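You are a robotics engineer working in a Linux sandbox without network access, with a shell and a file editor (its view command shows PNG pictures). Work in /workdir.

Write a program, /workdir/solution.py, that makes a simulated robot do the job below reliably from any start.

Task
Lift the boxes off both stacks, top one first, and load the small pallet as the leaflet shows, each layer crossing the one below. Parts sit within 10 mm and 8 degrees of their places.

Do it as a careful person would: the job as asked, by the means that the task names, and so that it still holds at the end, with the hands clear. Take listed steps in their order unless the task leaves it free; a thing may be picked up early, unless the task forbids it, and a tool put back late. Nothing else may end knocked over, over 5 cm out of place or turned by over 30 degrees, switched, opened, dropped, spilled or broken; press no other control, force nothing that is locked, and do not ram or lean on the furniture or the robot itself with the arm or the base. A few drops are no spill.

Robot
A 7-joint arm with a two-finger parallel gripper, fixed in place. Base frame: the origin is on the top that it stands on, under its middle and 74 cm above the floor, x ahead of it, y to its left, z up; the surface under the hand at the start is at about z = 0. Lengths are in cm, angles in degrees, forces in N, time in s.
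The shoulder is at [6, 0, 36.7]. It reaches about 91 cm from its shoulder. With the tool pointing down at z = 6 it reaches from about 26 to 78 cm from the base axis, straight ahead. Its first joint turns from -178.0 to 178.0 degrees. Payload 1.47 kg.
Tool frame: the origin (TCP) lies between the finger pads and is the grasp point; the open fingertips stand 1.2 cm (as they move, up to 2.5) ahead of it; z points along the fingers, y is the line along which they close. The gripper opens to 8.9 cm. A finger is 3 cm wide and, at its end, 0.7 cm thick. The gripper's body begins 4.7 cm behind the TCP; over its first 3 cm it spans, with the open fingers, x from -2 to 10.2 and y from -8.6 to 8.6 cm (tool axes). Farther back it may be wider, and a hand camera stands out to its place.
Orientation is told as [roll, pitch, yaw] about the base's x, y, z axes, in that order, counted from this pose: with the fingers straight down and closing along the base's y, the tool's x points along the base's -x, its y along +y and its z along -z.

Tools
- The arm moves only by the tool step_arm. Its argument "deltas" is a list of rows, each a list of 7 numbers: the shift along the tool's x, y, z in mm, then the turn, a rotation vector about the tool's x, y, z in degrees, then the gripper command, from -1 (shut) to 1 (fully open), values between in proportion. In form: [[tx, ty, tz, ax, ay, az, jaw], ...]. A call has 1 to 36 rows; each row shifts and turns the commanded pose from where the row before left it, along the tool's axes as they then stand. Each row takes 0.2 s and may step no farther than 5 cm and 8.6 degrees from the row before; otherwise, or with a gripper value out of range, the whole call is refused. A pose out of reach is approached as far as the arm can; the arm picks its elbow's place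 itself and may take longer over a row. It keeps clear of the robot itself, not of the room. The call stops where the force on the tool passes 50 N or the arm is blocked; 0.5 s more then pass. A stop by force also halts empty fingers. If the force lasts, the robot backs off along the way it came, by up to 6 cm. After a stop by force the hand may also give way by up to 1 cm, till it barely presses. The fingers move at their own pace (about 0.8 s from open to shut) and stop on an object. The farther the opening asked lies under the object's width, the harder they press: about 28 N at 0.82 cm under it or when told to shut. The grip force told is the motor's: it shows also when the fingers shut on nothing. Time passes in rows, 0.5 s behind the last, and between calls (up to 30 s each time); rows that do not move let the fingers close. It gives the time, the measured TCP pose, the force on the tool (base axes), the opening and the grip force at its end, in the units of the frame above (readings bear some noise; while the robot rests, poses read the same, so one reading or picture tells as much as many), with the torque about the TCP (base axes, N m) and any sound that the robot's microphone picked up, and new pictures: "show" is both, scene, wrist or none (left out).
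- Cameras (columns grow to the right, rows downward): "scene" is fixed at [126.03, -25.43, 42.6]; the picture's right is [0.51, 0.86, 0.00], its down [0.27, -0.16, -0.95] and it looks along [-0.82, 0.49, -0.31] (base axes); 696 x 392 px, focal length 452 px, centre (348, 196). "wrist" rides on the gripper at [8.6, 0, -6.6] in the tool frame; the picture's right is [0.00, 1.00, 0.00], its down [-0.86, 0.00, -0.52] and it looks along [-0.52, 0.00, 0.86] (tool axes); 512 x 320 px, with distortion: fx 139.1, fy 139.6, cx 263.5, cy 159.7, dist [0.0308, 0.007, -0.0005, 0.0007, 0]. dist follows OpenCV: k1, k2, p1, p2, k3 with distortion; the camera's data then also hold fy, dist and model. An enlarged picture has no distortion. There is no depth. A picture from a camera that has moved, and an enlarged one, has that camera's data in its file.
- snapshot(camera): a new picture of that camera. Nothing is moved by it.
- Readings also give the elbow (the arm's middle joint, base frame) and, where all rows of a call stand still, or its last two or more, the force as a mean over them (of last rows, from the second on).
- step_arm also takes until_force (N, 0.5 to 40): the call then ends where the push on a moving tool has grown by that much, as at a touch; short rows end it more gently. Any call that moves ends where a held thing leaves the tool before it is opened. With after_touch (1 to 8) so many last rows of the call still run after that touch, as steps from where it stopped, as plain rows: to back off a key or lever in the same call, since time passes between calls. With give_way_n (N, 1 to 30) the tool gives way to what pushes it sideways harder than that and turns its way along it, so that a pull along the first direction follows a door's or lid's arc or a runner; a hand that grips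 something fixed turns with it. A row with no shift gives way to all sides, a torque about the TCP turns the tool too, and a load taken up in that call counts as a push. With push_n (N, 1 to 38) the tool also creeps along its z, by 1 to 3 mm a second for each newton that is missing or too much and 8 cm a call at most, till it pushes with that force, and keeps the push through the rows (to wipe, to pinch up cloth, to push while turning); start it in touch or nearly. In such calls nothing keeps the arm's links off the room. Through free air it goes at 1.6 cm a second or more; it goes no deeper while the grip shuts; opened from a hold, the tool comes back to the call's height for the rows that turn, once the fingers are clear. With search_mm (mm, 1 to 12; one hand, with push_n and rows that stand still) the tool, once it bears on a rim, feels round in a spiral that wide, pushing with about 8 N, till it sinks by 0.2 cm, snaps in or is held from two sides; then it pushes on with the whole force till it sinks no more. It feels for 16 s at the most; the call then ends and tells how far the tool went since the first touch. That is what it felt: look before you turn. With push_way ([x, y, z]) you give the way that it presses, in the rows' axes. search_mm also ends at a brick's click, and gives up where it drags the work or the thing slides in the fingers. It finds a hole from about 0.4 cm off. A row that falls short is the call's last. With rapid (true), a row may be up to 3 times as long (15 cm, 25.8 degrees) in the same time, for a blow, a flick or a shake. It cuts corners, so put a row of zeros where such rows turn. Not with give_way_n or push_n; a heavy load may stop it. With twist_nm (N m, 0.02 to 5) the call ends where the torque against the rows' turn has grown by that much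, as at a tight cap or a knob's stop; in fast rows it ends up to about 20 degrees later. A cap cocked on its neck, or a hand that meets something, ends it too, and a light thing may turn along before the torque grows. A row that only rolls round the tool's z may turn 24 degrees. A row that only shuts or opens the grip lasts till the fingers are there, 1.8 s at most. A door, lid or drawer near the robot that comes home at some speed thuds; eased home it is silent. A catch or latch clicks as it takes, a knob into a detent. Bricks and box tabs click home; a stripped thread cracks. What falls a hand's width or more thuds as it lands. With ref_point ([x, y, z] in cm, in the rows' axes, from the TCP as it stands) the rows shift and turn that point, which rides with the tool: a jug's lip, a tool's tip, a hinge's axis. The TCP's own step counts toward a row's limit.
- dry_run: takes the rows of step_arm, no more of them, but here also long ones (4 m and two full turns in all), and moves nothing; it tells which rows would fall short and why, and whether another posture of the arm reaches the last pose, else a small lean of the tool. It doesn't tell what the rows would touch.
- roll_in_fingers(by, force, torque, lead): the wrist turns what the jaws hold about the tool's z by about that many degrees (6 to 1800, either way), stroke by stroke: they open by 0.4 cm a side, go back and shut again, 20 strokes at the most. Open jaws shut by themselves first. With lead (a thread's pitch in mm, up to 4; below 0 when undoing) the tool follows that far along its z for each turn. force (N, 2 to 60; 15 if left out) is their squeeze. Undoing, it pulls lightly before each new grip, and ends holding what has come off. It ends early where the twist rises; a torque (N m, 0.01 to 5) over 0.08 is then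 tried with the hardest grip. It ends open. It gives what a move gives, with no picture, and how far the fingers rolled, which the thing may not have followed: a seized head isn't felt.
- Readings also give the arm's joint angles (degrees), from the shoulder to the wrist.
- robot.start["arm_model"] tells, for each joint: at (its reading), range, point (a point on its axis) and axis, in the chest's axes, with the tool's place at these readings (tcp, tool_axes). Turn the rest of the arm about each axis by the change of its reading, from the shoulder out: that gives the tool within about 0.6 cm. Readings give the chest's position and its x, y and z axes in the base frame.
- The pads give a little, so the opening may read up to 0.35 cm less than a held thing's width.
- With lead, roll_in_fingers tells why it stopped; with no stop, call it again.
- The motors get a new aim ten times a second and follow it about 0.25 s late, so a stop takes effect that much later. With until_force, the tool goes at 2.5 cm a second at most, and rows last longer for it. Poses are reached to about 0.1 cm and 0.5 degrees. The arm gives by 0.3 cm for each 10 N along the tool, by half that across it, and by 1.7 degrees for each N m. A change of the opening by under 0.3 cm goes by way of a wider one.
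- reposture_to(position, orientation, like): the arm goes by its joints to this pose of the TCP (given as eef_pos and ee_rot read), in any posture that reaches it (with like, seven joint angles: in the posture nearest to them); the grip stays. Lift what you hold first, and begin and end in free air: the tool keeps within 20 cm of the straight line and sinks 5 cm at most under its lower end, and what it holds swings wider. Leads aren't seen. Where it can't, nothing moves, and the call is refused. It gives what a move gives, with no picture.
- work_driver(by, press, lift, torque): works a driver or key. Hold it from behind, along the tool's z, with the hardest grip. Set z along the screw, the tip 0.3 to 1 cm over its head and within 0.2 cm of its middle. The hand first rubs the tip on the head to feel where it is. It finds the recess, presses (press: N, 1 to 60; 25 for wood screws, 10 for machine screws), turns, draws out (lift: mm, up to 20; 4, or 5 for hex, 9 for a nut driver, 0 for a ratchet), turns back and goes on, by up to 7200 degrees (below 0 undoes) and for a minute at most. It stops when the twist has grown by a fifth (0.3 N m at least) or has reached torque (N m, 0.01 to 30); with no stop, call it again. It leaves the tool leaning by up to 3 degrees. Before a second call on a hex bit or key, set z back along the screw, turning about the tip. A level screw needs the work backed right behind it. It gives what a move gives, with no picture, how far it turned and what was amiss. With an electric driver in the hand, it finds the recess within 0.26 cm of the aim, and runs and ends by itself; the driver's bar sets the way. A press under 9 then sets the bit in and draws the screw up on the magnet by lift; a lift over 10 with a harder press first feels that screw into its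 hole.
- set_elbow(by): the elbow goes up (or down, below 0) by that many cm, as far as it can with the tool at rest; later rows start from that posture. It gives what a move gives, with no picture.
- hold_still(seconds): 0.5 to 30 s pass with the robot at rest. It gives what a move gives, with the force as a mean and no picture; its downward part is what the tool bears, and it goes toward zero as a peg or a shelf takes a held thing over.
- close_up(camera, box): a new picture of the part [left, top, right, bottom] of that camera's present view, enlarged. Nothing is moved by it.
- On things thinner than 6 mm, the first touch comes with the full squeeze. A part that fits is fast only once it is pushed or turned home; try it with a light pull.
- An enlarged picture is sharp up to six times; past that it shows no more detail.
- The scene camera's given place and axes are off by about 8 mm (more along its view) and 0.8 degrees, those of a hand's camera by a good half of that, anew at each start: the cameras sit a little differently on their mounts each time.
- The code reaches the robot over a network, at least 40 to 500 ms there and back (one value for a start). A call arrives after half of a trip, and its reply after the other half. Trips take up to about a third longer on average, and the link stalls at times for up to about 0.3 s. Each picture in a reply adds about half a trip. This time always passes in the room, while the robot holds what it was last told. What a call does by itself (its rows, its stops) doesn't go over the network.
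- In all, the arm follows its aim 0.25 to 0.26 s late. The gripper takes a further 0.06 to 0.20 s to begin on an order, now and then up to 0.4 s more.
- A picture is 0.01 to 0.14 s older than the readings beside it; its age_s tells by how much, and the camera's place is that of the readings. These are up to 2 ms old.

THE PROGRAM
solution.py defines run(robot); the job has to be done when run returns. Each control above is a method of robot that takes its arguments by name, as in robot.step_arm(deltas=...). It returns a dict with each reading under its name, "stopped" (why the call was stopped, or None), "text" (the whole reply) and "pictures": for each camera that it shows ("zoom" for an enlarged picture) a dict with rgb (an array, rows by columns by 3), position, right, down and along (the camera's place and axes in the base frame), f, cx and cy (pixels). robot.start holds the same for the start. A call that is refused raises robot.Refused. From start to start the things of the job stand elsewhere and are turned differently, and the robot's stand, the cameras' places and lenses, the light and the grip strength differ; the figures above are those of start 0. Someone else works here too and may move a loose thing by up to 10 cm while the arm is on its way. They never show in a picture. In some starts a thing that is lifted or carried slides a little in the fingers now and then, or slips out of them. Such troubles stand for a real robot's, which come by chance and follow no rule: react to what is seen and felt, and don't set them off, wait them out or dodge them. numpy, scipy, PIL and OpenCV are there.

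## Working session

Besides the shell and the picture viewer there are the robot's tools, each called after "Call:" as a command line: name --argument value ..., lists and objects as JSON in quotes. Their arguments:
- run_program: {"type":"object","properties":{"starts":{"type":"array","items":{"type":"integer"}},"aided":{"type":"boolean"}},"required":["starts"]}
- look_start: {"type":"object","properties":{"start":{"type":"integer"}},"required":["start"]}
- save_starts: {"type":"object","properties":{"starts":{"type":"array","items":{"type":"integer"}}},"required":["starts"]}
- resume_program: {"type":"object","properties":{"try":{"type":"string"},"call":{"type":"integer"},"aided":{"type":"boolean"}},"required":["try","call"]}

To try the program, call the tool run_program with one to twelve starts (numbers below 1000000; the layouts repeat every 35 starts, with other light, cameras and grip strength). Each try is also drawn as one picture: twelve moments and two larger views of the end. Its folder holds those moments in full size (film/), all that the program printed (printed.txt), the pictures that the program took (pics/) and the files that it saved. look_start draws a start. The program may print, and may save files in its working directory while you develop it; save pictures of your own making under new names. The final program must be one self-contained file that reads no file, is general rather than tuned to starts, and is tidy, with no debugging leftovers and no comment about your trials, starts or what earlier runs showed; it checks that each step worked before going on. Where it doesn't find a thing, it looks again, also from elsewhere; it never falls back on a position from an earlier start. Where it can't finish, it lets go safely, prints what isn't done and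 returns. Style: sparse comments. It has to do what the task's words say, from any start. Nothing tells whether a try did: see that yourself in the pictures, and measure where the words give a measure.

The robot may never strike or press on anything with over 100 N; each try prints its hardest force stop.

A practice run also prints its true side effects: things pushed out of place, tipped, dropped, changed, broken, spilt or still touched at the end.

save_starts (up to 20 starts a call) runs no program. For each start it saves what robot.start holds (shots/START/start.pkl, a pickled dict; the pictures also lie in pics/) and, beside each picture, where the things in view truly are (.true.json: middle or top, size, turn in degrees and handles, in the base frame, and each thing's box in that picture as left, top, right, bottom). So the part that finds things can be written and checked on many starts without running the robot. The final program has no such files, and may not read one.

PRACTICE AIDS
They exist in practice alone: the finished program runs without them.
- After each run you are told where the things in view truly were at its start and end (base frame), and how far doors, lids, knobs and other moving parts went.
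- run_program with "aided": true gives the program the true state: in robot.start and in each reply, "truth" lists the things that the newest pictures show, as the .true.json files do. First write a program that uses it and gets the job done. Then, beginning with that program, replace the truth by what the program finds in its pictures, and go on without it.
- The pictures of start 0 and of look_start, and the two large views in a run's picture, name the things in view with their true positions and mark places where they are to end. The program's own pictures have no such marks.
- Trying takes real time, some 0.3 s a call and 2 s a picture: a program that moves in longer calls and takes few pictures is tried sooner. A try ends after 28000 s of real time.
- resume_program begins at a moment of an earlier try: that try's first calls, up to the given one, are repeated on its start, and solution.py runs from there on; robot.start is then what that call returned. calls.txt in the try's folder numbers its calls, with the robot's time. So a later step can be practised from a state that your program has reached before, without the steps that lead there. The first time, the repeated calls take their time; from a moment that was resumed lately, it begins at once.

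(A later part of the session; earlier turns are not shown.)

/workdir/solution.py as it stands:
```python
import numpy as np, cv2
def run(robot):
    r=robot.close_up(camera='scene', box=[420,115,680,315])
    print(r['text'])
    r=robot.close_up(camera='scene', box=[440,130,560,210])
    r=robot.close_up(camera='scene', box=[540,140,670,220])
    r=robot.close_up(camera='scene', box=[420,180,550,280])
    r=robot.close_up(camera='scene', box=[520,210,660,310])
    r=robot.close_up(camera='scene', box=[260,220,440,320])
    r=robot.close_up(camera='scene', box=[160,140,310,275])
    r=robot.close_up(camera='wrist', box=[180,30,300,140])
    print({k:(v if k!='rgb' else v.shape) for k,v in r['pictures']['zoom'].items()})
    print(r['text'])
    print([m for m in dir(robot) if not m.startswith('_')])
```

View /workdir/tmp/a.png

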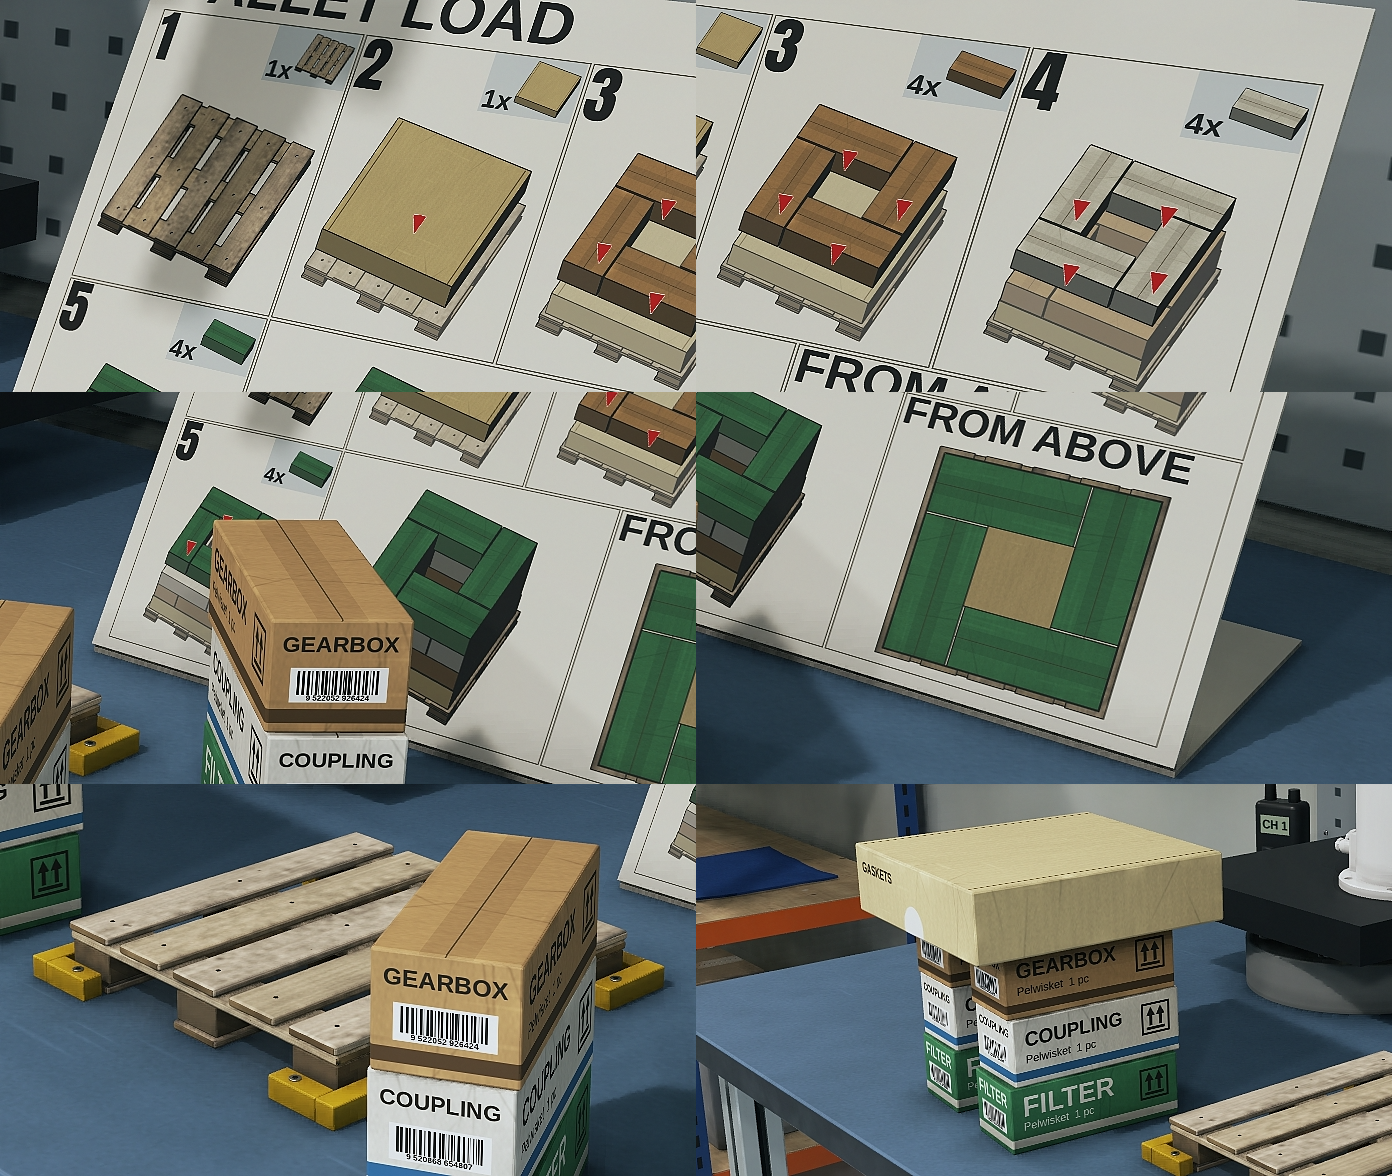

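```bash
cd /workdir; cat > tmp/lay2.py <<'E'
import json,pickle,numpy as np
from scipy.spatial.transform import Rotation as Ro
np.set_printoptions(precision=2,suppress=True,linewidth=200)
for i in range(35):
    T=json.load(open(f'shots/{i}/pics/000_scene.true.json'))['things']
    W=json.load(open(f'shots/{i}/pics/000_wrist.true.json'))['things']
    d=pickle.load(open(f'shots/{i}/start.pkl','rb'))
    seen={}
    for t in T+W: seen[(t['name'],tuple(t['centre']))]=t
    L=list(seen.values())
    P=[t for t in L if t['name'].startswith('small')]
    w=d['pictures']['wrist']
    if not P: 
        print(i,'no pallet', d['joint angles']); continue
    P=P[0]; a=np.radians(P['yaw']); R=np.array([[np.cos(a),np.sin(a)],[-np.sin(a),np.cos(a)]])
    f=lambda c:np.round(R@(np.array(c[:2])-P['centre'][:2])).astype(int).tolist()
    s=f"{i:2d} z{P['foot_top_z'][0]} yaw{P['yaw']:.0f} sh{f([6,0])} "
    for t in L:
        c=t['centre']; y=(t['yaw']-P['yaw']+90)%180-90
        if t['name'].startswith('wide'): s+=f" W{f(c)}{y:.0f}"
        elif 'leaf' in t['name']: s+=f" LF{f(c)}{y:.0f}"; lf=t
        elif 11<c[2]<13 and t['name'][0]=='b': 
            r=np.hypot(c[0]-6,c[1]); rel=(t['yaw']-np.degrees(np.arctan2(c[1],c[0]-6))+90)%180-90
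            if r>42: s+=f" b{f(c)} r{r:.0f} rel{rel:.0f}"
    print(s, 'f',w['f'])
print(lf)
E
python3 tmp/lay2.py
```

```text
 0 z0.0 yaw0 sh[-46, -12]  W[-25, 4]35 b[17, 1] r64 rel67 b[31, -1] r77 rel74 f 139.1
 1 z0.0 yaw0 sh[-26, 28]  W[-25, -10]-3 b[24, 6] r55 rel-19 b[22, -12] r62 rel-21 LF[21, 31]4 f 139.1
 2 z0.0 yaw-180 sh[42, -12]  W[-27, 4]-2 b[-32, 4] r75 rel-81 b[-22, 4] r66 rel-80 LF[17, 36]-7 f 139.1
 3 z0.0 yaw0 sh[-26, 28]  W[-26, -3]17 b[20, -1] r55 rel-2 b[36, 4] r66 rel-62 LF[14, 26]9 f 139.1
 4 z0.0 yaw45 sh[-28, 24]  W[-29, -8]22 b[23, 6] r54 rel-24 b[40, 4] r71 rel88 f 139.1
 5 z0.0 yaw45 sh[-28, 24]  W[-27, -3]22 b[21, 8] r52 rel48 b[26, -9] r62 rel71 f 139.1
 6 z0.0 yaw0 sh[-51, -7]  W[-24, 5]-26 b[17, -11] r68 rel-68 b[30, 7] r82 rel86 f 139.1
 7 z0.0 yaw45 sh[-23, 14]  W[-22, -10]-6 b[22, 9] r45 rel21 b[37, 4] r61 rel82 f 139.1
 8 z0.0 yaw45 sh[-33, 19]  W[-26, -3]14 b[15, -12] r57 rel-58 b[24, 2] r59 rel-69 LF[10, 38]7 f 139.1
9 no pallet [32.4, 0.4, 5.9, 103.4, 0.0, 76.3, -141.7]
10 no pallet [37.8, 2.4, 7.4, 106.0, -0.3, 71.7, -134.8]
11 z0.0 yaw-45 sh[-43, -3]  W[-23, 8]-18 b[21, -3] r63 rel62 b[40, 4] r83 rel68 f 139.1
12 z0.0 yaw45 sh[-23, 24]  W[-29, -1]-27 b[20, 0] r49 rel-81 b[40, 5] r66 rel-65 f 139.1
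13 no pallet [-45.5, -17.5, 15.6, 120.4, 4.8, 76.5, 148.2]
14 no pallet [-37.0, -11.8, -6.3, 119.4, -1.3, 72.3, 137.2]
15 z0.0 yaw90 sh[-27, 22]  W[-25, 0]-6 b[23, 4] r53 rel-59 b[25, -12] r62 rel-80 LF[19, 29]-1 f 139.1
16 z0.0 yaw90 sh[-37, 17]  W[-21, -8]11 b[19, 8] r56 rel68 b[37, -7] r78 rel74 LF[17, 37]-18 f 139.1
17 no pallet [41.7, 2.9, 7.2, 105.7, -0.4, 71.4, -131.0]
18 z0.0 yaw0 sh[-26, 28]  W[-21, -5]12 b[16, -4] r53 rel-44 b[34, -14] r74 rel-83 LF[16, 30]-19 f 139.1
19 no pallet [47.2, -26.0, 9.6, 132.3, 4.4, 73.4, -125.4]
20 z0.0 yaw90 sh[-32, 22]  W[-27, -3]-9 b[25, 4] r60 rel-70 b[37, 0] r72 rel11 LF[23, 28]1 f 139.1
21 z0.0 yaw0 sh[-26, 28]  W[-27, -6]-20 b[19, -11] r60 rel57 b[33, 3] r64 rel-13 f 139.1
22 z0.0 yaw0 sh[-46, -12]  W[-25, 8]-35 b[20, -2] r67 rel65 b[34, 4] r82 rel73 f 139.1
23 z0.0 yaw0 sh[-46, -12]  W[-24, 3]14 b[18, -3] r64 rel-85 b[34, -1] r81 rel52 LF[19, 33]20 f 139.1
24 z0.0 yaw0 sh[-21, 28]  W[-22, -12]-15 b[19, 4] r47 rel-53 b[35, -6] r66 rel-39 f 139.1
25 z0.0 yaw90 sh[-42, 12]  W[-25, -15]11 b[22, 2] r65 rel85 b[38, -1] r81 rel-40 LF[12, 32]-5 f 139.1
26 no pallet [-43.7, -12.0, 1.5, 119.4, 0.3, 72.6, 137.7]
27 z0.0 yaw-45 sh[-43, -3]  W[-22, 7]18 b[22, 7] r65 rel19 b[39, 5] r82 rel-11 LF[16, 34]-7 f 139.1
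28 no pallet [-49.9, -11.7, 3.4, 114.5, 0.7, 77.2, 133.3]
29 z0.0 yaw0 sh[-46, -12]  W[-27, 11]-2 b[20, 2] r68 rel-21 b[35, 2] r82 rel-90 f 139.1
30 z0.0 yaw90 sh[-32, 22]  W[-26, -10]20 b[25, -13] r66 rel-15 b[33, 7] r67 rel-22 f 139.1
31 z0.0 yaw90 sh[-32, 22]  W[-26, -3]-1 b[20, -2] r57 rel-83 b[35, 3] r70 rel55 f 139.1
32 z0.0 yaw0 sh[-46, -2]  W[-22, 5]13 b[8, -17] r56 rel-5 b[30, 8] r77 rel-67 f 139.1
33 no pallet [-80.0, -15.9, 5.0, 124.7, 1.4, 71.1, 104.3]
34 z0.0 yaw0 sh[-46, -12]  W[-23, 10]20 b[24, -12] r70 rel88 b[36, 3] r83 rel10 f 139.1
{'name': 'pallet load leaflet', 'centre': [74.0, -15.4, 13.3], 'size': [42.0, 19.3, 26.5], 'yaw': -52.0, 'tilt': 0, 'foot_top_z': [0.0, 26.5], 'box': [160, 130, 286, 297]}
```

```bash
cd /workdir; cat > tmp/k0.py <<'E'
import pickle,numpy as np
from scipy.spatial.transform import Rotation as Ro
np.set_printoptions(precision=2,suppress=True,linewidth=200)
# unwind arm_model to zero configuration
for i in [0,1,2,7,15]:
    d=pickle.load(open(f'shots/{i}/start.pkl','rb')); m=d['arm_model']
    P=np.array(m['point'],float); A=np.array(m['axis'],float); A/=np.linalg.norm(A,axis=1)[:,None]; q=np.radians(m['at'])
    tcp=np.array(m['tcp'],float); T=np.array(m['tool_axes']).T
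    for j in range(7):
        R=Ro.from_rotvec(-q[j]*A[j]).as_matrix()
        P[j+1:]=(P[j+1:]-P[j])@R.T+P[j]; A[j+1:]=A[j+1:]@R.T; tcp=R@(tcp-P[j])+P[j]; T=R@T
    print(i,m['at'],d['elbow'],d['chest position']); 
    if i<2: print(np.hstack([P,A])); print(tcp); print(T)
E
python3 tmp/k0.py
```

```text
0 [78.44, -55.61, -44.07, 125.39, -35.53, 98.99, -136.56] [5.33, -22.55, 56.22] [-0.03, -0.02, 36.7]
[[ 6.    0.    0.    0.    0.    1.  ]
 [ 6.    0.    0.    0.    1.    0.  ]
 [ 6.    0.   29.3   0.   -0.    1.  ]
 [11.26  0.   29.3   0.    1.    0.  ]
 [ 3.51  0.   63.54  0.   -0.    1.  ]
 [ 3.51  0.   63.54  0.    1.    0.  ]
 [-4.1   0.   73.24 -0.   -0.    1.  ]]
[-4.1  -0.   88.22]
[[-1. -0. -0.]
 [ 0. -1. -0.]
 [-0. -0.  1.]]
1 [-40.38, -22.38, 4.72, 125.54, 1.84, 76.78, 143.57] [1.54, 4.6, 65.81] [-0.01, -0.0, 36.7]
[[ 6.    0.    0.    0.    0.    1.  ]
 [ 6.    0.    0.   -0.    1.    0.  ]
 [ 6.    0.   29.31  0.   -0.    1.  ]
 [11.25  0.   29.3  -0.    1.    0.  ]
 [ 3.51  0.   63.55  0.   -0.    1.  ]
 [ 3.51  0.   63.55 -0.    1.    0.  ]
 [-4.09 -0.   73.25 -0.   -0.    1.  ]]
[-4.09 -0.   88.23]
[[-1.  0. -0.]
 [-0. -1. -0.]
 [-0. -0.  1.]]
2 [-46.95, -0.24, -0.03, 111.41, 0.0, 68.84, 132.99] [9.65, -3.88, 65.97] [-0.0, 0.0, 36.71]
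7 [66.41, -39.06, -31.25, 126.58, -19.08, 88.28, -138.26] [2.48, -14.95, 62.32] [0.01, -0.0, 36.69]
15 [63.43, -17.04, 6.33, 117.07, 1.88, 79.88, -110.84] [4.1, -2.94, 66.13] [-0.0, 0.0, 36.71]
```

```bash
cd /workdir; mkdir -p dev; cat > dev/base0.py <<'E'
import numpy as np, cv2, pickle, time
from scipy.spatial.transform import Rotation as Rot
np.set_printoptions(precision=2,suppress=True,linewidth=200)
R0=np.diag([-1.,1,-1])
def rz(a): return Rot.from_euler('z',a,degrees=True).as_matrix()
def ry(a): return Rot.from_euler('y',a,degrees=True).as_matrix()
def rx(a): return Rot.from_euler('x',a,degrees=True).as_matrix()
def pose(r): return np.array(r['eef_pos'],float), Rot.from_euler('xyz',r['ee_rot'],degrees=True).as_matrix()@R0
def rpy(R): return Rot.from_matrix(R@R0).as_euler('xyz',degrees=True).tolist()
def rows(p0,Ra,p1,Rb,jaw,step=4.0,turn=7.):
    rv=Rot.from_matrix(Ra.T@Rb).as_rotvec(degrees=True)
    n=int(max(1,np.ceil(np.linalg.norm(p1-p0)/step),np.ceil(np.linalg.norm(rv)/turn)))
    out=[];R=Ra
    for i in range(n):
        out.append([*(R.T@(p1-p0)/n*10),*(rv/n),jaw]); R=R@Rot.from_rotvec(rv/n,degrees=True).as_matrix()
    return [[float(v) for v in r] for r in out]
class B:
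    def __init__(s,robot): s.robot=robot; s.r=robot.start; s.jaw=1
    def go(s,p,R,jaw=None,step=4.,turn=7.,**k):
        if jaw is not None: s.jaw=jaw
        rs=rows(*pose(s.r),np.array(p,float),R,s.jaw,step,turn)
        while rs:
            s.r=s.robot.step_arm(deltas=rs[:36],**k); rs=rs[36:]
            if s.r['stopped']: break
        s.log(); return s.r
    def log(s,t=''):
        r=s.r; print(t,r['clock'],r['eef_pos'],r['ee_rot'],'q',r['joint angles'],'F',r['contact_force'],'T',r['wrist_torque'],'o',r['opening'],r['grip_force'],r['stopped'])
E
cat dev/base0.py > solution.py; cat >> solution.py <<'E'
def run(robot):
    b=B(robot); b.log('start')
    p,R=pose(b.r)
    az=np.degrees(np.arctan2(p[1],p[0]-6))
    print(robot.dry_run(deltas=[[0,0,-100,0,0,0,1]]))
    b.go([p[0],p[1],50],R)
    print(b.r['text'])
    P=[t for t in robot.start['truth'] if t['name'].startswith('small')][0]
    c=np.array(P['centre']); az=np.degrees(np.arctan2(c[1],c[0]-6))
    d=rz(az)[:,0]
    b.go([6+d[0]*40,d[1]*40,50],rz(az))  if 0 else None
    b.go([6+d[0]*42,d[1]*42,50],rz(az)@R0,show='both')
    b.go([6+d[0]*42,d[1]*42,50],rz(az)@ry(25)@R0,show='both')
    r=robot.close_up(camera='wrist',box=[0,0,512,320]); print(r['text'], r['pictures']['zoom']['f'])
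    r=robot.close_up(camera='wrist',box=[128,60,384,220]); print(r['text'], r['pictures']['zoom']['f'])
    b.go([6+d[0]*42,d[1]*42,50],rz(az+90)@R0,show='both')
    b.go([6+d[0]*42,d[1]*42,50],rz(az+179)@R0,show='both')
    print(b.r['text'])
E
```

```text
(no output)
```

Call:
run_program --starts '[0,1]' --aided true

```text
start 0: the program ran to its end; ended at 11 s after 8 calls; force stops 0; side effects: none; picture: runs/005_start0/film.png
truly, at the start (base frame, cm): wide flat box middle [27.3, 15.8, 16.9], turned 35.0 degrees; brown gearbox box middle [23.4, 13.3, 12.0], turned 124.0 degrees; brown gearbox box middle [31.2, 18.4, 12.0], turned 123.0 degrees; brown gearbox box middle [68.8, 12.8, 12.0], turned -101.0 degrees; brown gearbox box middle [82.6, 10.6, 12.0], turned -98.0 degrees; white coupling box middle [23.2, 13.3, 7.2], turned 124.0 degrees; white coupling box middle [31.1, 18.6, 7.2], turned 124.0 degrees; white coupling box middle [68.9, 12.5, 7.2], turned -101.0 degrees; white coupling box middle [82.6, 10.8, 7.2], turned -99.0 degrees; green filter box middle [23.3, 13.2, 2.4], turned 123.0 degrees; green filter box middle [31.4, 18.4, 2.4], turned 123.0 degrees; green filter box middle [68.8, 12.5, 2.4], turned -100.0 degrees; green filter box middle [82.7, 11.0, 2.4], turned -97.0 degrees; small pallet middle [52.0, 12.0, 1.6], turned 0.0 degrees
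truly, at the end (base frame, cm): wide flat box middle [27.3, 15.8, 16.9], turned 35.0 degrees; brown gearbox box middle [23.4, 13.3, 12.0], turned 124.0 degrees; brown gearbox box middle [31.2, 18.4, 12.0], turned 123.0 degrees; brown gearbox box middle [68.8, 12.8, 12.0], turned -101.0 degrees; brown gearbox box middle [82.6, 10.6, 12.0], turned -98.0 degrees; white coupling box middle [23.2, 13.3, 7.2], turned 124.0 degrees; white coupling box middle [31.1, 18.6, 7.2], turned 124.0 degrees; white coupling box middle [68.9, 12.5, 7.2], turned -101.0 degrees; white coupling box middle [82.6, 10.8, 7.2], turned -99.0 degrees; green filter box middle [23.3, 13.2, 2.4], turned 123.0 degrees; green filter box middle [31.4, 18.4, 2.4], turned 123.0 degrees; green filter box middle [68.8, 12.5, 2.4], turned -100.0 degrees; green filter box middle [82.7, 11.0, 2.4], turned -97.0 degrees
centre': [23.3, 13.2, 2.4], 'size': [13.0, 5.6, 4.8], 'yaw': 123.0, 'tilt': 0, 'foot_top_z': [0.0, 4.8]}, {'name': 'green filter box', 'centre': [31.4, 18.4, 2.4], 'size': [13.0, 5.6, 4.8], 'yaw': 123.0, 'tilt': 0, 'foot_top_z': [0.0, 4.8]}, {'name': 'green filter box', 'centre': [68.8, 12.5, 2.4], 'size': [13.0, 5.6, 4.8], 'yaw': -100.0, 'tilt': 0, 'foot_top_z': [0.0, 4.8]}, {'name': 'green filter box', 'centre': [82.7, 11.0, 2.4], 'size': [13.0, 5.6, 4.8], 'yaw': -97.0, 'tilt': 0, 'foot_top_z': [0.0, 4.8]}, {'name': 'small pallet', 'centre': [52.0, 12.0, 1.6], 'size': [20.0, 20.0, 3.1], 'yaw': 0.0, 'tilt': 0, 'foot_top_z': [0.0, 3.1]}], 'pictures': {}}
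 1.5 [37.58, 2.14, 50.05] [0.1, -0.1, 0.0] q [79.9, -50.0, -40.6, 112.9, -31.4, 106.5, -138.9] F [0.1, -0.4, 0.6] T [0.01, -0.03, -0.05] o 8.86 0.1 None
clock: 1.5
eef_pos: [37.58, 2.14, 50.05]
ee_rot: [0.1, -0.1, 0.0]
contact_force: [0.1, -0.4, 0.6]
wrist_torque: [0.01, -0.03, -0.05]
opening: 8.86
grip_force: 0.1
joint angles: [79.9, -50.0, -40.6, 112.9, -31.4, 106.5, -138.9]
elbow: [5.76, -20.36, 58.62]
joints allow a turn about the tool's z of: [360.0, -80.0]
chest position: [-0.03, -0.02, 36.7]
chest axes: [[1.0, 0.0, 0.0], [0.0, 1.0, 0.0], [0.0, 0.0, 1.0]]
 3.4 [46.69, 10.66, 49.99] [-0.1, 0.1, 14.6] q [103.0, -33.5, -61.7, 96.9, -29.5, 99.4, -153.9] F [-0.5, -0.8, -0.7] T [0.0, 0.01, -0.01] o 8.86 0.1 None
 5.4 [46.71, 10.6, 49.92] [0.2, 25.1, 14.8] q [145.1, -33.6, -99.7, 66.6, -23.9, 127.5, -156.1] F [0.1, -0.8, -1.6] T [0.09, 0.07, -0.04] o 8.86 0.0 None
1.05 times; it has an f, cx and cy of its own 146.2
2.03 times; it has an f, cx and cy of its own 283.0
 9.3 [46.61, 10.53, 49.97] [5.2, 9.5, 69.3] q [158.3, -78.2, -35.2, 78.1, -75.8, 155.1, -175.1] F [0.5, -0.6, 0.0] T [-0.03, -0.03, -0.01] o 8.86 0.0 None
 10.7 [46.59, 10.55, 49.99] [5.2, 9.7, 69.2] q [158.3, -78.0, -35.4, 78.0, -75.7, 155.1, -175.1] F [-0.1, -0.2, 0.3] T [-0.01, -0.01, 0.0] o 8.86 0.0 None
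clock: 10.7
eef_pos: [46.59, 10.55, 49.99]
ee_rot: [5.2, 9.7, 69.2]
contact_force: [-0.1, -0.2, 0.3]
wrist_torque: [-0.01, -0.01, 0.0]
opening: 8.86
grip_force: 0.0
joint angles: [158.3, -78.0, -35.4, 78.0, -75.7, 155.1, -175.1]
elbow: [32.76, -7.56, 47.01]
out of reach, approached as far as the arm can: row 1 (row 1: the arm would meet the robot's body; short by 0.0 cm and 7.0 degrees)
joints allow a turn about the tool's z of: [360.0, 0.0]
chest position: [-0.03, -0.02, 36.7]
chest axes: [[1.0, 0.0, 0.0], [0.0, 1.0, 0.0], [0.0, 0.0, 1.0]]

start 1: the program ran to its end; ended at 12 s after 8 calls; force stops 0; side effects: none; picture: runs/005_start1/film.png
truly, at the start (base frame, cm): wide flat box middle [7.4, -38.3, 16.9], turned -3.0 degrees; brown gearbox box middle [2.8, -37.9, 12.0], turned 86.0 degrees; brown gearbox box middle [12.1, -38.6, 12.0], turned 85.0 degrees; brown gearbox box middle [56.1, -22.4, 12.0], turned -43.0 degrees; brown gearbox box middle [53.5, -40.5, 12.0], turned -61.0 degrees; white coupling box middle [2.7, -37.7, 7.2], turned 86.0 degrees; white coupling box middle [12.1, -38.4, 7.2], turned 86.0 degrees; white coupling box middle [56.4, -22.5, 7.2], turned -43.0 degrees; white coupling box middle [53.3, -40.4, 7.2], turned -62.0 degrees; green filter box middle [2.7, -37.9, 2.4], turned 85.0 degrees; green filter box middle [12.2, -38.8, 2.4], turned 85.0 degrees; green filter box middle [56.3, -22.6, 2.4], turned -43.0 degrees; green filter box middle [53.3, -40.2, 2.4], turned -60.0 degrees; small pallet middle [32.0, -28.0, 1.6], turned 0.0 degrees; pallet load leaflet middle [53.1, 3.2, 13.3], turned 4.0 degrees
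truly, at the end (base frame, cm): wide flat box middle [7.4, -38.3, 16.9], turned -3.0 degrees; brown gearbox box middle [2.8, -37.9, 12.0], turned 86.0 degrees; brown gearbox box middle [12.1, -38.6, 12.0], turned 85.0 degrees; brown gearbox box middle [56.1, -22.4, 12.0], turned -43.0 degrees; brown gearbox box middle [53.5, -40.5, 12.0], turned -61.0 degrees; white coupling box middle [2.7, -37.7, 7.2], turned 86.0 degrees; white coupling box middle [12.1, -38.4, 7.2], turned 86.0 degrees; white coupling box middle [56.4, -22.5, 7.2], turned -43.0 degrees; white coupling box middle [53.3, -40.4, 7.2], turned -62.0 degrees; green filter box middle [2.7, -37.9, 2.4], turned 85.0 degrees; green filter box middle [12.2, -38.8, 2.4], turned 85.0 degrees; green filter box middle [56.3, -22.6, 2.4], turned -43.0 degrees; green filter box middle [53.3, -40.2, 2.4], turned -60.0 degrees
een filter box', 'centre': [2.7, -37.9, 2.4], 'size': [13.0, 5.6, 4.8], 'yaw': 85.0, 'tilt': 0, 'foot_top_z': [0.0, 4.8]}, {'name': 'green filter box', 'centre': [12.2, -38.8, 2.4], 'size': [13.0, 5.6, 4.8], 'yaw': 85.0, 'tilt': 0, 'foot_top_z': [0.0, 4.8]}, {'name': 'green filter box', 'centre': [56.3, -22.6, 2.4], 'size': [13.0, 5.6, 4.8], 'yaw': -43.0, 'tilt': 0, 'foot_top_z': [0.0, 4.8]}, {'name': 'green filter box', 'centre': [53.3, -40.2, 2.4], 'size': [13.0, 5.6, 4.8], 'yaw': -60.0, 'tilt': 0, 'foot_top_z': [0.0, 4.8]}, {'name': 'small pallet', 'centre': [32.0, -28.0, 1.6], 'size': [20.0, 20.0, 3.1], 'yaw': 0.0, 'tilt': 0, 'foot_top_z': [0.0, 3.1]}, {'name': 'pallet load leaflet', 'centre': [53.1, 3.2, 13.3], 'size': [42.0, 19.3, 26.5], 'yaw': 4.0, 'tilt': 0, 'foot_top_z': [0.0, 26.5]}], 'pictures': {}}
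 1.3 [35.82, -20.73, 50.06] [0.0, 0.0, -0.1] q [-40.5, -20.5, 4.4, 108.7, 1.5, 91.7, 143.7] F [0.9, -0.8, 0.2] T [-0.01, 0.01, 0.01] o 8.87 0.1 None
clock: 1.3
eef_pos: [35.82, -20.73, 50.06]
ee_rot: [0.0, 0.0, -0.1]
contact_force: [0.9, -0.8, 0.2]
wrist_torque: [-0.01, 0.01, 0.01]
opening: 8.87
grip_force: 0.1
joint angles: [-40.5, -20.5, 4.4, 108.7, 1.5, 91.7, 143.7]
elbow: [2.14, 3.59, 65.62]
joints allow a turn about the tool's z of: [30.0, -360.0]
chest position: [-0.01, -0.0, 36.7]
chest axes: [[1.0, 0.0, 0.0], [0.0, 1.0, 0.0], [0.0, 0.0, 1.0]]
 3.3 [34.62, -30.75, 50.0] [0.0, 0.0, -47.0] q [-79.6, -11.1, 28.3, 98.8, 5.2, 91.0, 175.3] F [-0.4, 0.1, 0.0] T [0.02, -0.02, -0.01] o 8.87 0.0 None
 5.0 [34.64, -30.84, 50.02] [0.0, 23.8, -47.5] q [-175.4, -35.3, 94.9, 67.8, 26.2, 127.1, 154.5] F [-0.7, -0.2, -0.4] T [0.03, -0.05, -0.02] o 8.87 0.1 None
1.05 times; it has an f, cx and cy of its own 146.2
2.03 times; it has an f, cx and cy of its own 283.0
 8.9 [34.69, -30.72, 50.0] [0.0, 0.0, 43.2] q [-114.5, -19.3, 54.3, 98.3, 15.6, 93.1, 75.9] F [-0.3, 0.2, -0.1] T [-0.01, 0.0, -0.01] o 8.87 0.1 None
 12.2 [34.54, -30.86, 50.01] [0.0, 0.1, 132.0] q [-97.4, -13.8, 42.4, 98.6, 9.3, 91.6, -7.5] F [0.1, -0.1, -0.7] T [0.02, 0.04, 0.02] o 8.87 0.2 None
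clock: 12.2
eef_pos: [34.54, -30.86, 50.01]
ee_rot: [0.0, 0.1, 132.0]
contact_force: [0.1, -0.1, -0.7]
wrist_torque: [0.02, 0.04, 0.02]
opening: 8.87
grip_force: 0.2
joint angles: [-97.4, -13.8, 42.4, 98.6, 9.3, 91.6, -7.5]
elbow: [9.59, 2.43, 65.99]
joints allow a turn about the tool's z of: [230.0, -170.0]
chest position: [-0.01, -0.0, 36.7]
chest axes: [[1.0, 0.0, 0.0], [0.0, 1.0, 0.0], [0.0, 0.0, 1.0]]
```

View /workdir/runs/005_start1/film.png

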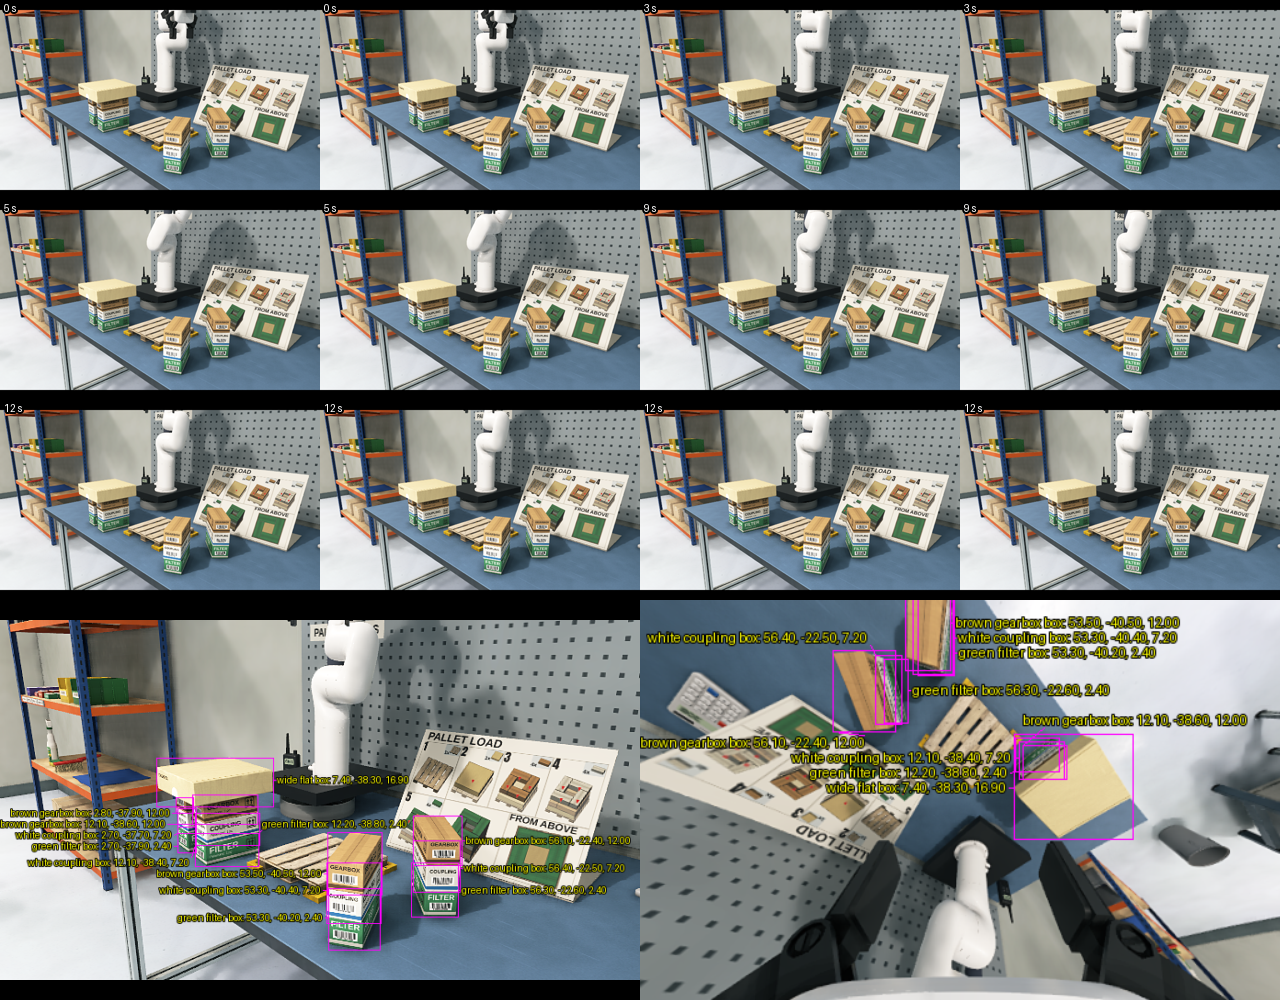

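```bash
cd /workdir; ls runs/005_start1/pics; cat runs/005_start1/calls.txt; head -c 900 runs/005_start1/printed.txt; cat > dev/sheet.py <<'E'
import cv2,glob,numpy as np,sys
def sheet(fs,name,cols=3,w=None):
    ims=[]
    for f in fs:
        im=cv2.imread(f) if isinstance(f,str) else f
        if w: im=cv2.resize(im,(w,int(im.shape[0]*w/im.shape[1])),interpolation=cv2.INTER_AREA)
        if isinstance(f,str): cv2.putText(im,f.split('/')[1][4:]+' '+f.split('/')[-1][:-4],(3,14),0,0.45,(0,0,255),1)
        ims.append(im)
    H=max(i.shape[0] for i in ims); W=max(i.shape[1] for i in ims)
    ims=[cv2.copyMakeBorder(i,0,H-i.shape[0],0,W-i.shape[1],0) for i in ims]
    while len(ims)%cols: ims.append(ims[0]*0)
    cv2.imwrite(name,np.vstack([np.hstack(ims[r:r+cols]) for r in range(0,len(ims),cols)]))
if __name__=='__main__':
    sheet(sys.argv[4:],sys.argv[1],int(sys.argv[2]),int(sys.argv[3]) or None)
E
python3 dev/sheet.py tmp/a.png 3 0 runs/005_start1/pics/00[1-9]_{wrist,zoom}.png runs/005_start0/pics/00[1-9]_{wrist,zoom}.png
```

```text
000_scene.json
000_scene.png
000_wrist.json
000_wrist.png
003_scene.json
003_scene.png
003_wrist.json
003_wrist.png
004_scene.json
004_scene.png
004_wrist.json
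004_wrist.png
005_zoom.json
005_zoom.png
006_zoom.json
006_zoom.png
007_scene.json
007_scene.png
007_wrist.json
007_wrist.png
008_scene.json
008_scene.png
008_wrist.json
008_wrist.png
1 0.1 s dry_run
2 1.3 s step_arm
3 3.3 s step_arm
4 5.0 s step_arm
5 5.2 s close_up
6 5.3 s close_up
7 8.9 s step_arm
8 12.2 s step_arm
start 0.0 [35.97, -20.75, 40.79] [0.0, 0.0, 0.0] q [-40.4, -22.4, 4.7, 125.5, 1.8, 76.8, 143.6] F [0.6, 0.4, -0.2] T [-0.03, 0.0, 0.02] o 8.87 0.1 None
{'stopped': None, 'text': 'every row is in reach', 'every row is in reach': '', 'truth': [{'name': 'wide flat box', 'centre': [7.4, -38.3, 16.9], 'size': [19.0, 19.0, 5.0], 'yaw': -3.0, 'tilt': 0, 'foot_top_z': [14.4, 19.4]}, {'name': 'brown gearbox box', 'centre': [2.8, -37.9, 12.0], 'size': [13.0, 5.6, 4.8], 'yaw': 86.0, 'tilt': 0, 'foot_top_z': [9.6, 14.4]}, {'name': 'brown gearbox box', 'centre': [12.1, -38.6, 12.0], 'size': [13.0, 5.6, 4.8], 'yaw': 85.0, 'tilt': 0, 'foot_top_z': [9.6, 14.4]}, {'name': 'brown gearbox box', 'centre': [56.1, -22.4, 12.0], 'size': [13.0, 5.6, 4.8], 'yaw': -43.0, 'tilt': 0, 'foot_top_z': [9.6, 14.4]}, {'name': 'brown gearbox box', 'centre': [53.5, -40.5, 12.0], 'size': [13.0, 5.6, 4.8], 'yaw': -61.0, 'til
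```

View /workdir/tmp/a.png

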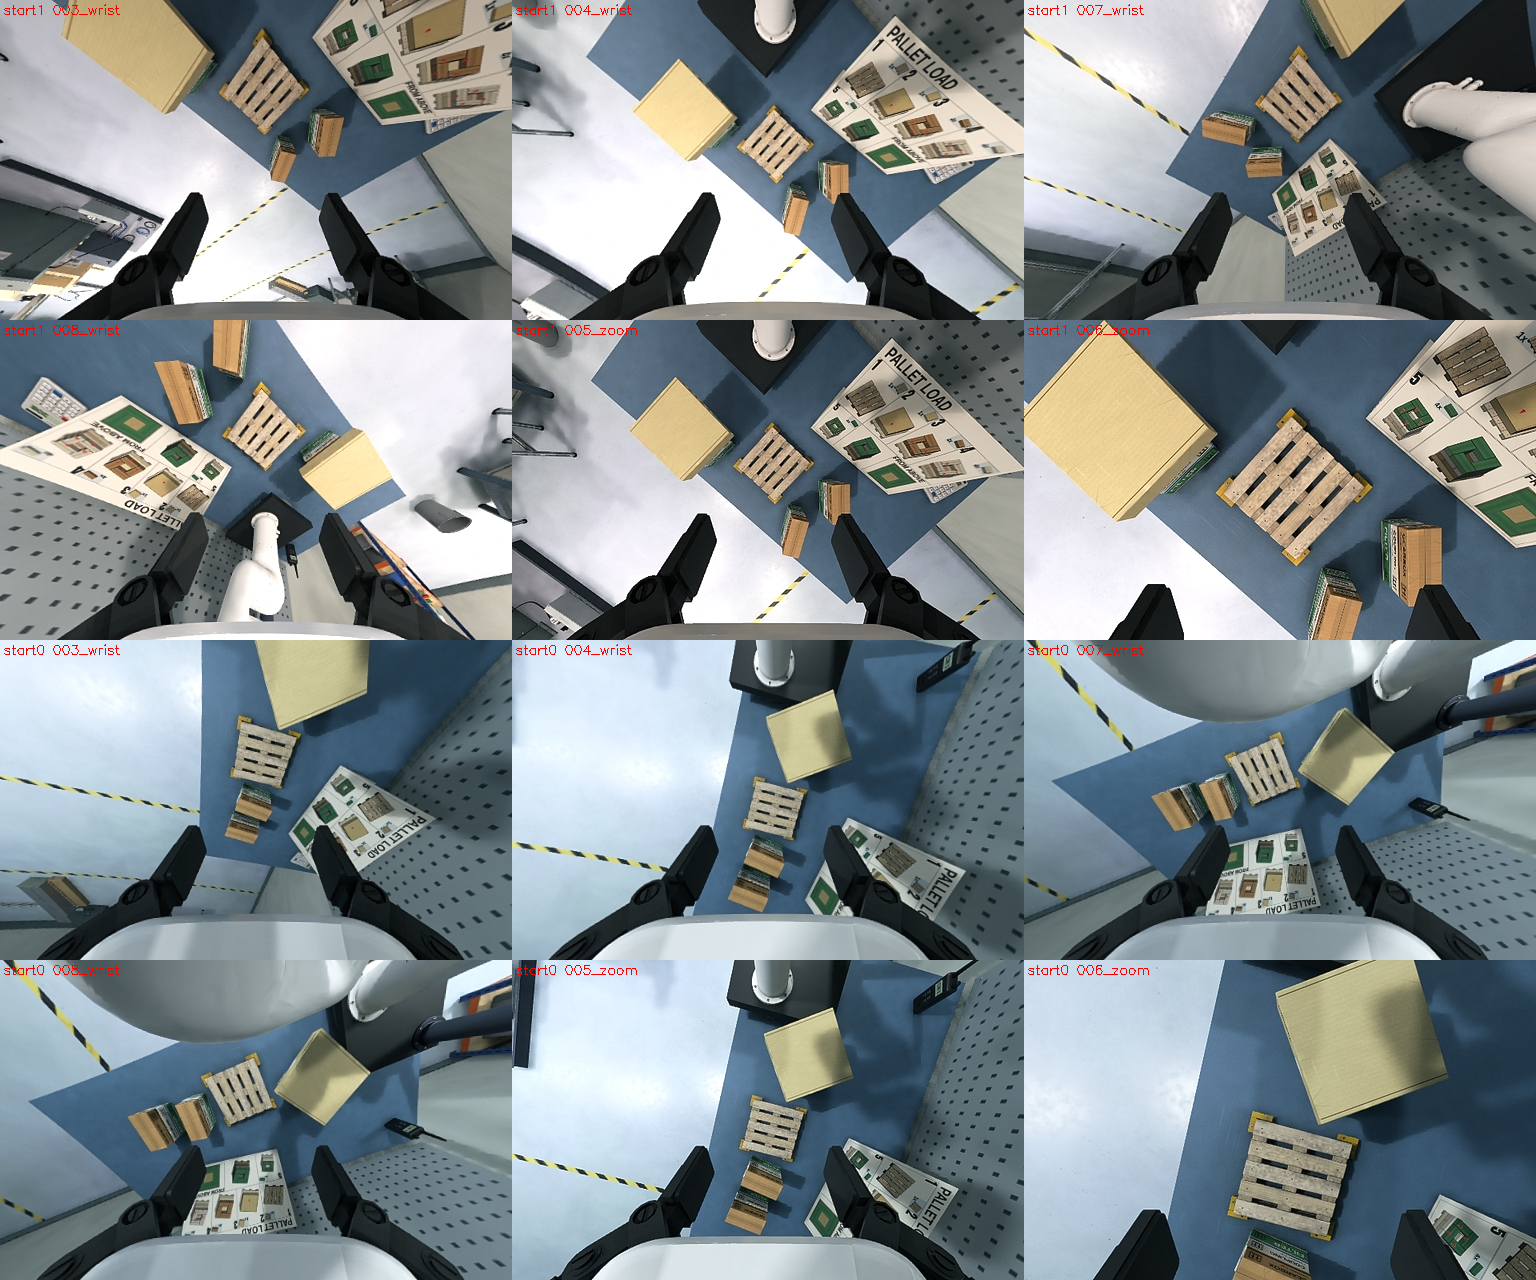

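```bash
cd /workdir; cat > dev/camu.py <<'E'
import numpy as np, cv2, json, pickle
def load(f):
    d=json.load(open(f[:-4]+'.json')); d={k:(np.array(v) if isinstance(v,list) else v) for k,v in d.items()}
    d['rgb']=cv2.imread(f)[:,:,::-1].copy(); return d
def proj(c,P):
    P=np.asarray(P,float); Q=(P-c['position'])@np.array([c['right'],c['down'],c['along']]).T
    z=np.maximum(Q[...,2],1e-3); x=Q[...,0]/z; y=Q[...,1]/z
    if 'dist' in c:
        k1,k2,p1,p2,k3=c['dist']; r2=x*x+y*y; k=1+k1*r2+k2*r2*r2
        x,y=x*k+2*p1*x*y+p2*(r2+2*x*x), y*k+p1*(r2+2*y*y)+2*p2*x*y
    return np.stack([c['f']*x+c['cx'],c.get('fy',c['f'])*y+c['cy']],-1)
def warp(c,o,ex,ey,w,h):
    u,v=np.meshgrid(np.arange(w),np.arange(h)); P=np.array(o)+u[...,None]*np.array(ex)+v[...,None]*np.array(ey)
    m=proj(c,P).astype(np.float32); return cv2.remap(c['rgb'],m[...,0],m[...,1],cv2.INTER_LINEAR)
def grid(im,x0,y1,s):
    im=im.copy()
    for x in range(-100,100,10):
        u=int((x-x0)*s); cv2.line(im,(u,0),(u,im.shape[0]),(255,0,0) if x else (255,255,0),1); cv2.putText(im,str(x),(u+2,12),0,.4,(255,0,0))
    for y in range(-100,100,10):
        v=int((y1-y)*s); cv2.line(im,(0,v),(im.shape[1],v),(255,0,0) if y else (255,255,0),1); cv2.putText(im,str(y),(2,v-2),0,.4,(255,0,0))
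    return im
E
cat > tmp/t.py <<'E'
import sys; sys.path.insert(0,'dev')
from camu import *
out=[]
for f,c0 in [('runs/005_start1/pics/004_wrist.png',(32,-28)),('runs/005_start0/pics/007_wrist.png',(52,12))]:
    c=load(f); row=[]
    s=5
    im=warp(c,[c0[0]-80,c0[1]+60,0],[1/s,0,0],[0,-1/s,0],160*s,100*s); row.append(grid(im,-80,60,s))
    im=warp(c,[-40,50,10],[1/s,0,0],[0,-1/s,0],100*s,100*s); row.append(grid(im,-40,50,s))
    out.append(np.hstack(row))
cv2.imwrite('tmp/a.png',np.vstack(out)[:,:,::-1])
E
python3 tmp/t.py
```

```text
(no output)
```

View /workdir/tmp/a.png

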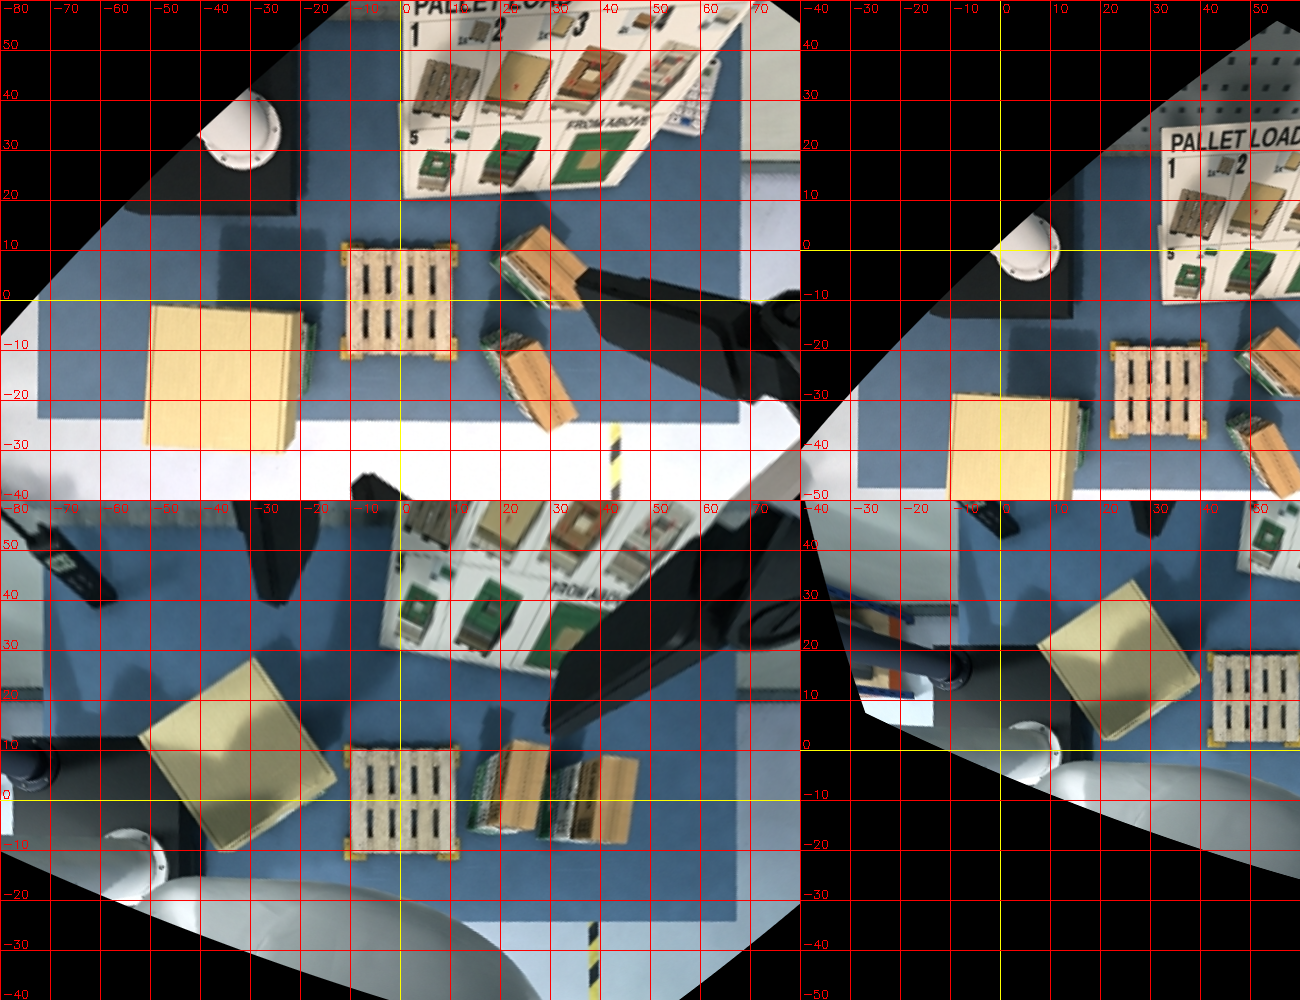

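```bash
cd /workdir; cat > dev/kin0.py <<'E'
class Kin:
    def __init__(s,start):
        m=start['arm_model']; s.q0=np.array(m['at']); s.lim=np.array(m['range'])
        o=np.array([0,0,36.7])
        s.P=np.array(m['point'],float)+o; A=np.array(m['axis'],float); s.A=A/np.linalg.norm(A,axis=1)[:,None]
        s.tcp=np.array(m['tcp'])+o; s.T=Rot.from_matrix(np.array(m['tool_axes']).T).as_matrix()
    def fk(s,q):
        q=np.atleast_2d(q); n=len(q); R=np.tile(np.eye(3),(n,1,1)); t=np.zeros((n,3)); P=[];A=[]
        for j in range(7):
            p=R@s.P[j]+t; P.append(p); A.append(R@s.A[j])
            R=R@Rot.from_rotvec(np.outer(q[:,j]-s.q0[j],s.A[j]),degrees=True).as_matrix()
            t=p-R@s.P[j]
        return R@s.tcp+t,R@s.T,np.stack(P,1),np.stack(A,1)
    def ik(s,p,R,q,like=None,it=60):
        q=np.array(np.atleast_2d(q),float); like=q.copy() if like is None else like
        for i in range(it):
            pp,RR,P,A=s.fk(q)
            e=np.hstack([(p-pp)/30,Rot.from_matrix(R@RR.transpose(0,2,1)).as_rotvec()])
            J=np.concatenate([np.cross(A,pp[:,None]-P)/30,A],2).transpose(0,2,1)
            Ji=J.transpose(0,2,1)@np.linalg.inv(J@J.transpose(0,2,1)+1e-3*np.eye(6))
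            z=np.radians(like-q)*(.2 if i<it-15 else 0)
            d=z+np.einsum('nij,nj->ni',Ji,e-np.einsum('nij,nj->ni',J,z))
            d=np.degrees(d); d/=np.maximum(1,np.abs(d).max(1,keepdims=True)/20)
            q=np.clip(q+d,s.lim[:,0]+5,s.lim[:,1]-5)
        return q,np.linalg.norm(e,axis=1)*30
E
cat dev/base0.py dev/kin0.py > solution.py; cat >> solution.py <<'E'
def run(robot):
    b=B(robot); b.log('start'); K=Kin(robot.start)
    def chk():
        p,R,_,_=K.fk(b.r['joint angles']); pm,Rm=pose(b.r); print('    fk err',p[0]-pm,Rot.from_matrix(R[0]@Rm.T).as_rotvec(degrees=True))
    def rep(p,R,seed):
        q,e=K.ik(np.array(p,float),R,seed); print('plan',q[0],e)
        try:
            b.r=robot.reposture_to(position=list(p),orientation=rpy(R),like=q[0].tolist()); b.log('rep'); chk(); print(b.r['text'].split('\n')[-4:])
        except robot.Refused as ex: print('refused',ex)
    rep([50,0,45],rz(180)@R0,[0,0,0,110,0,70,0])
    for k in range(3):
        b.r=robot.step_arm(deltas=[[0,0,0,0,0,0,1]]*3); b.log('zero')
    for k in range(4):
        b.r=robot.step_arm(deltas=[[0,0,10,0,0,0,1]]); b.log('10')
    for p,R in [([50,0,30],rz(180)),([30,10,30],rz(180)),([30,10,30],rz(120)),([30,10,30],rz(200)),([50,0,30],rz(270)),([70,0,30],rz(270)),([70,0,30],rz(180)),([76,0,30],rz(180)),([85,0,25],ry(-30)@rz(180)),([89,0,25],ry(-30)@rz(180)),([50,0,30],rz(180)),([50,0,35],rx(60)@rz(180)),([50,0,35],rz(180))]:
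        b.go(p,R@R0); chk()
    rep([40,10,35],rx(90)@rz(180)@R0,[-20,20,0,110,60,90,0])
    b.go([40,15,30],rx(90)@rz(180)@R0,show='both'); chk()
    b.go([50,5,30],rx(60)@rz(180)@R0,show='both'); chk()
    for j in (.75,.5,.25,0,-.5,-1,0,1):
        b.r=robot.step_arm(deltas=[[0,0,0,0,0,0,j]]); b.log(f'jaw{j}')
E
```

```text
(no output)
```

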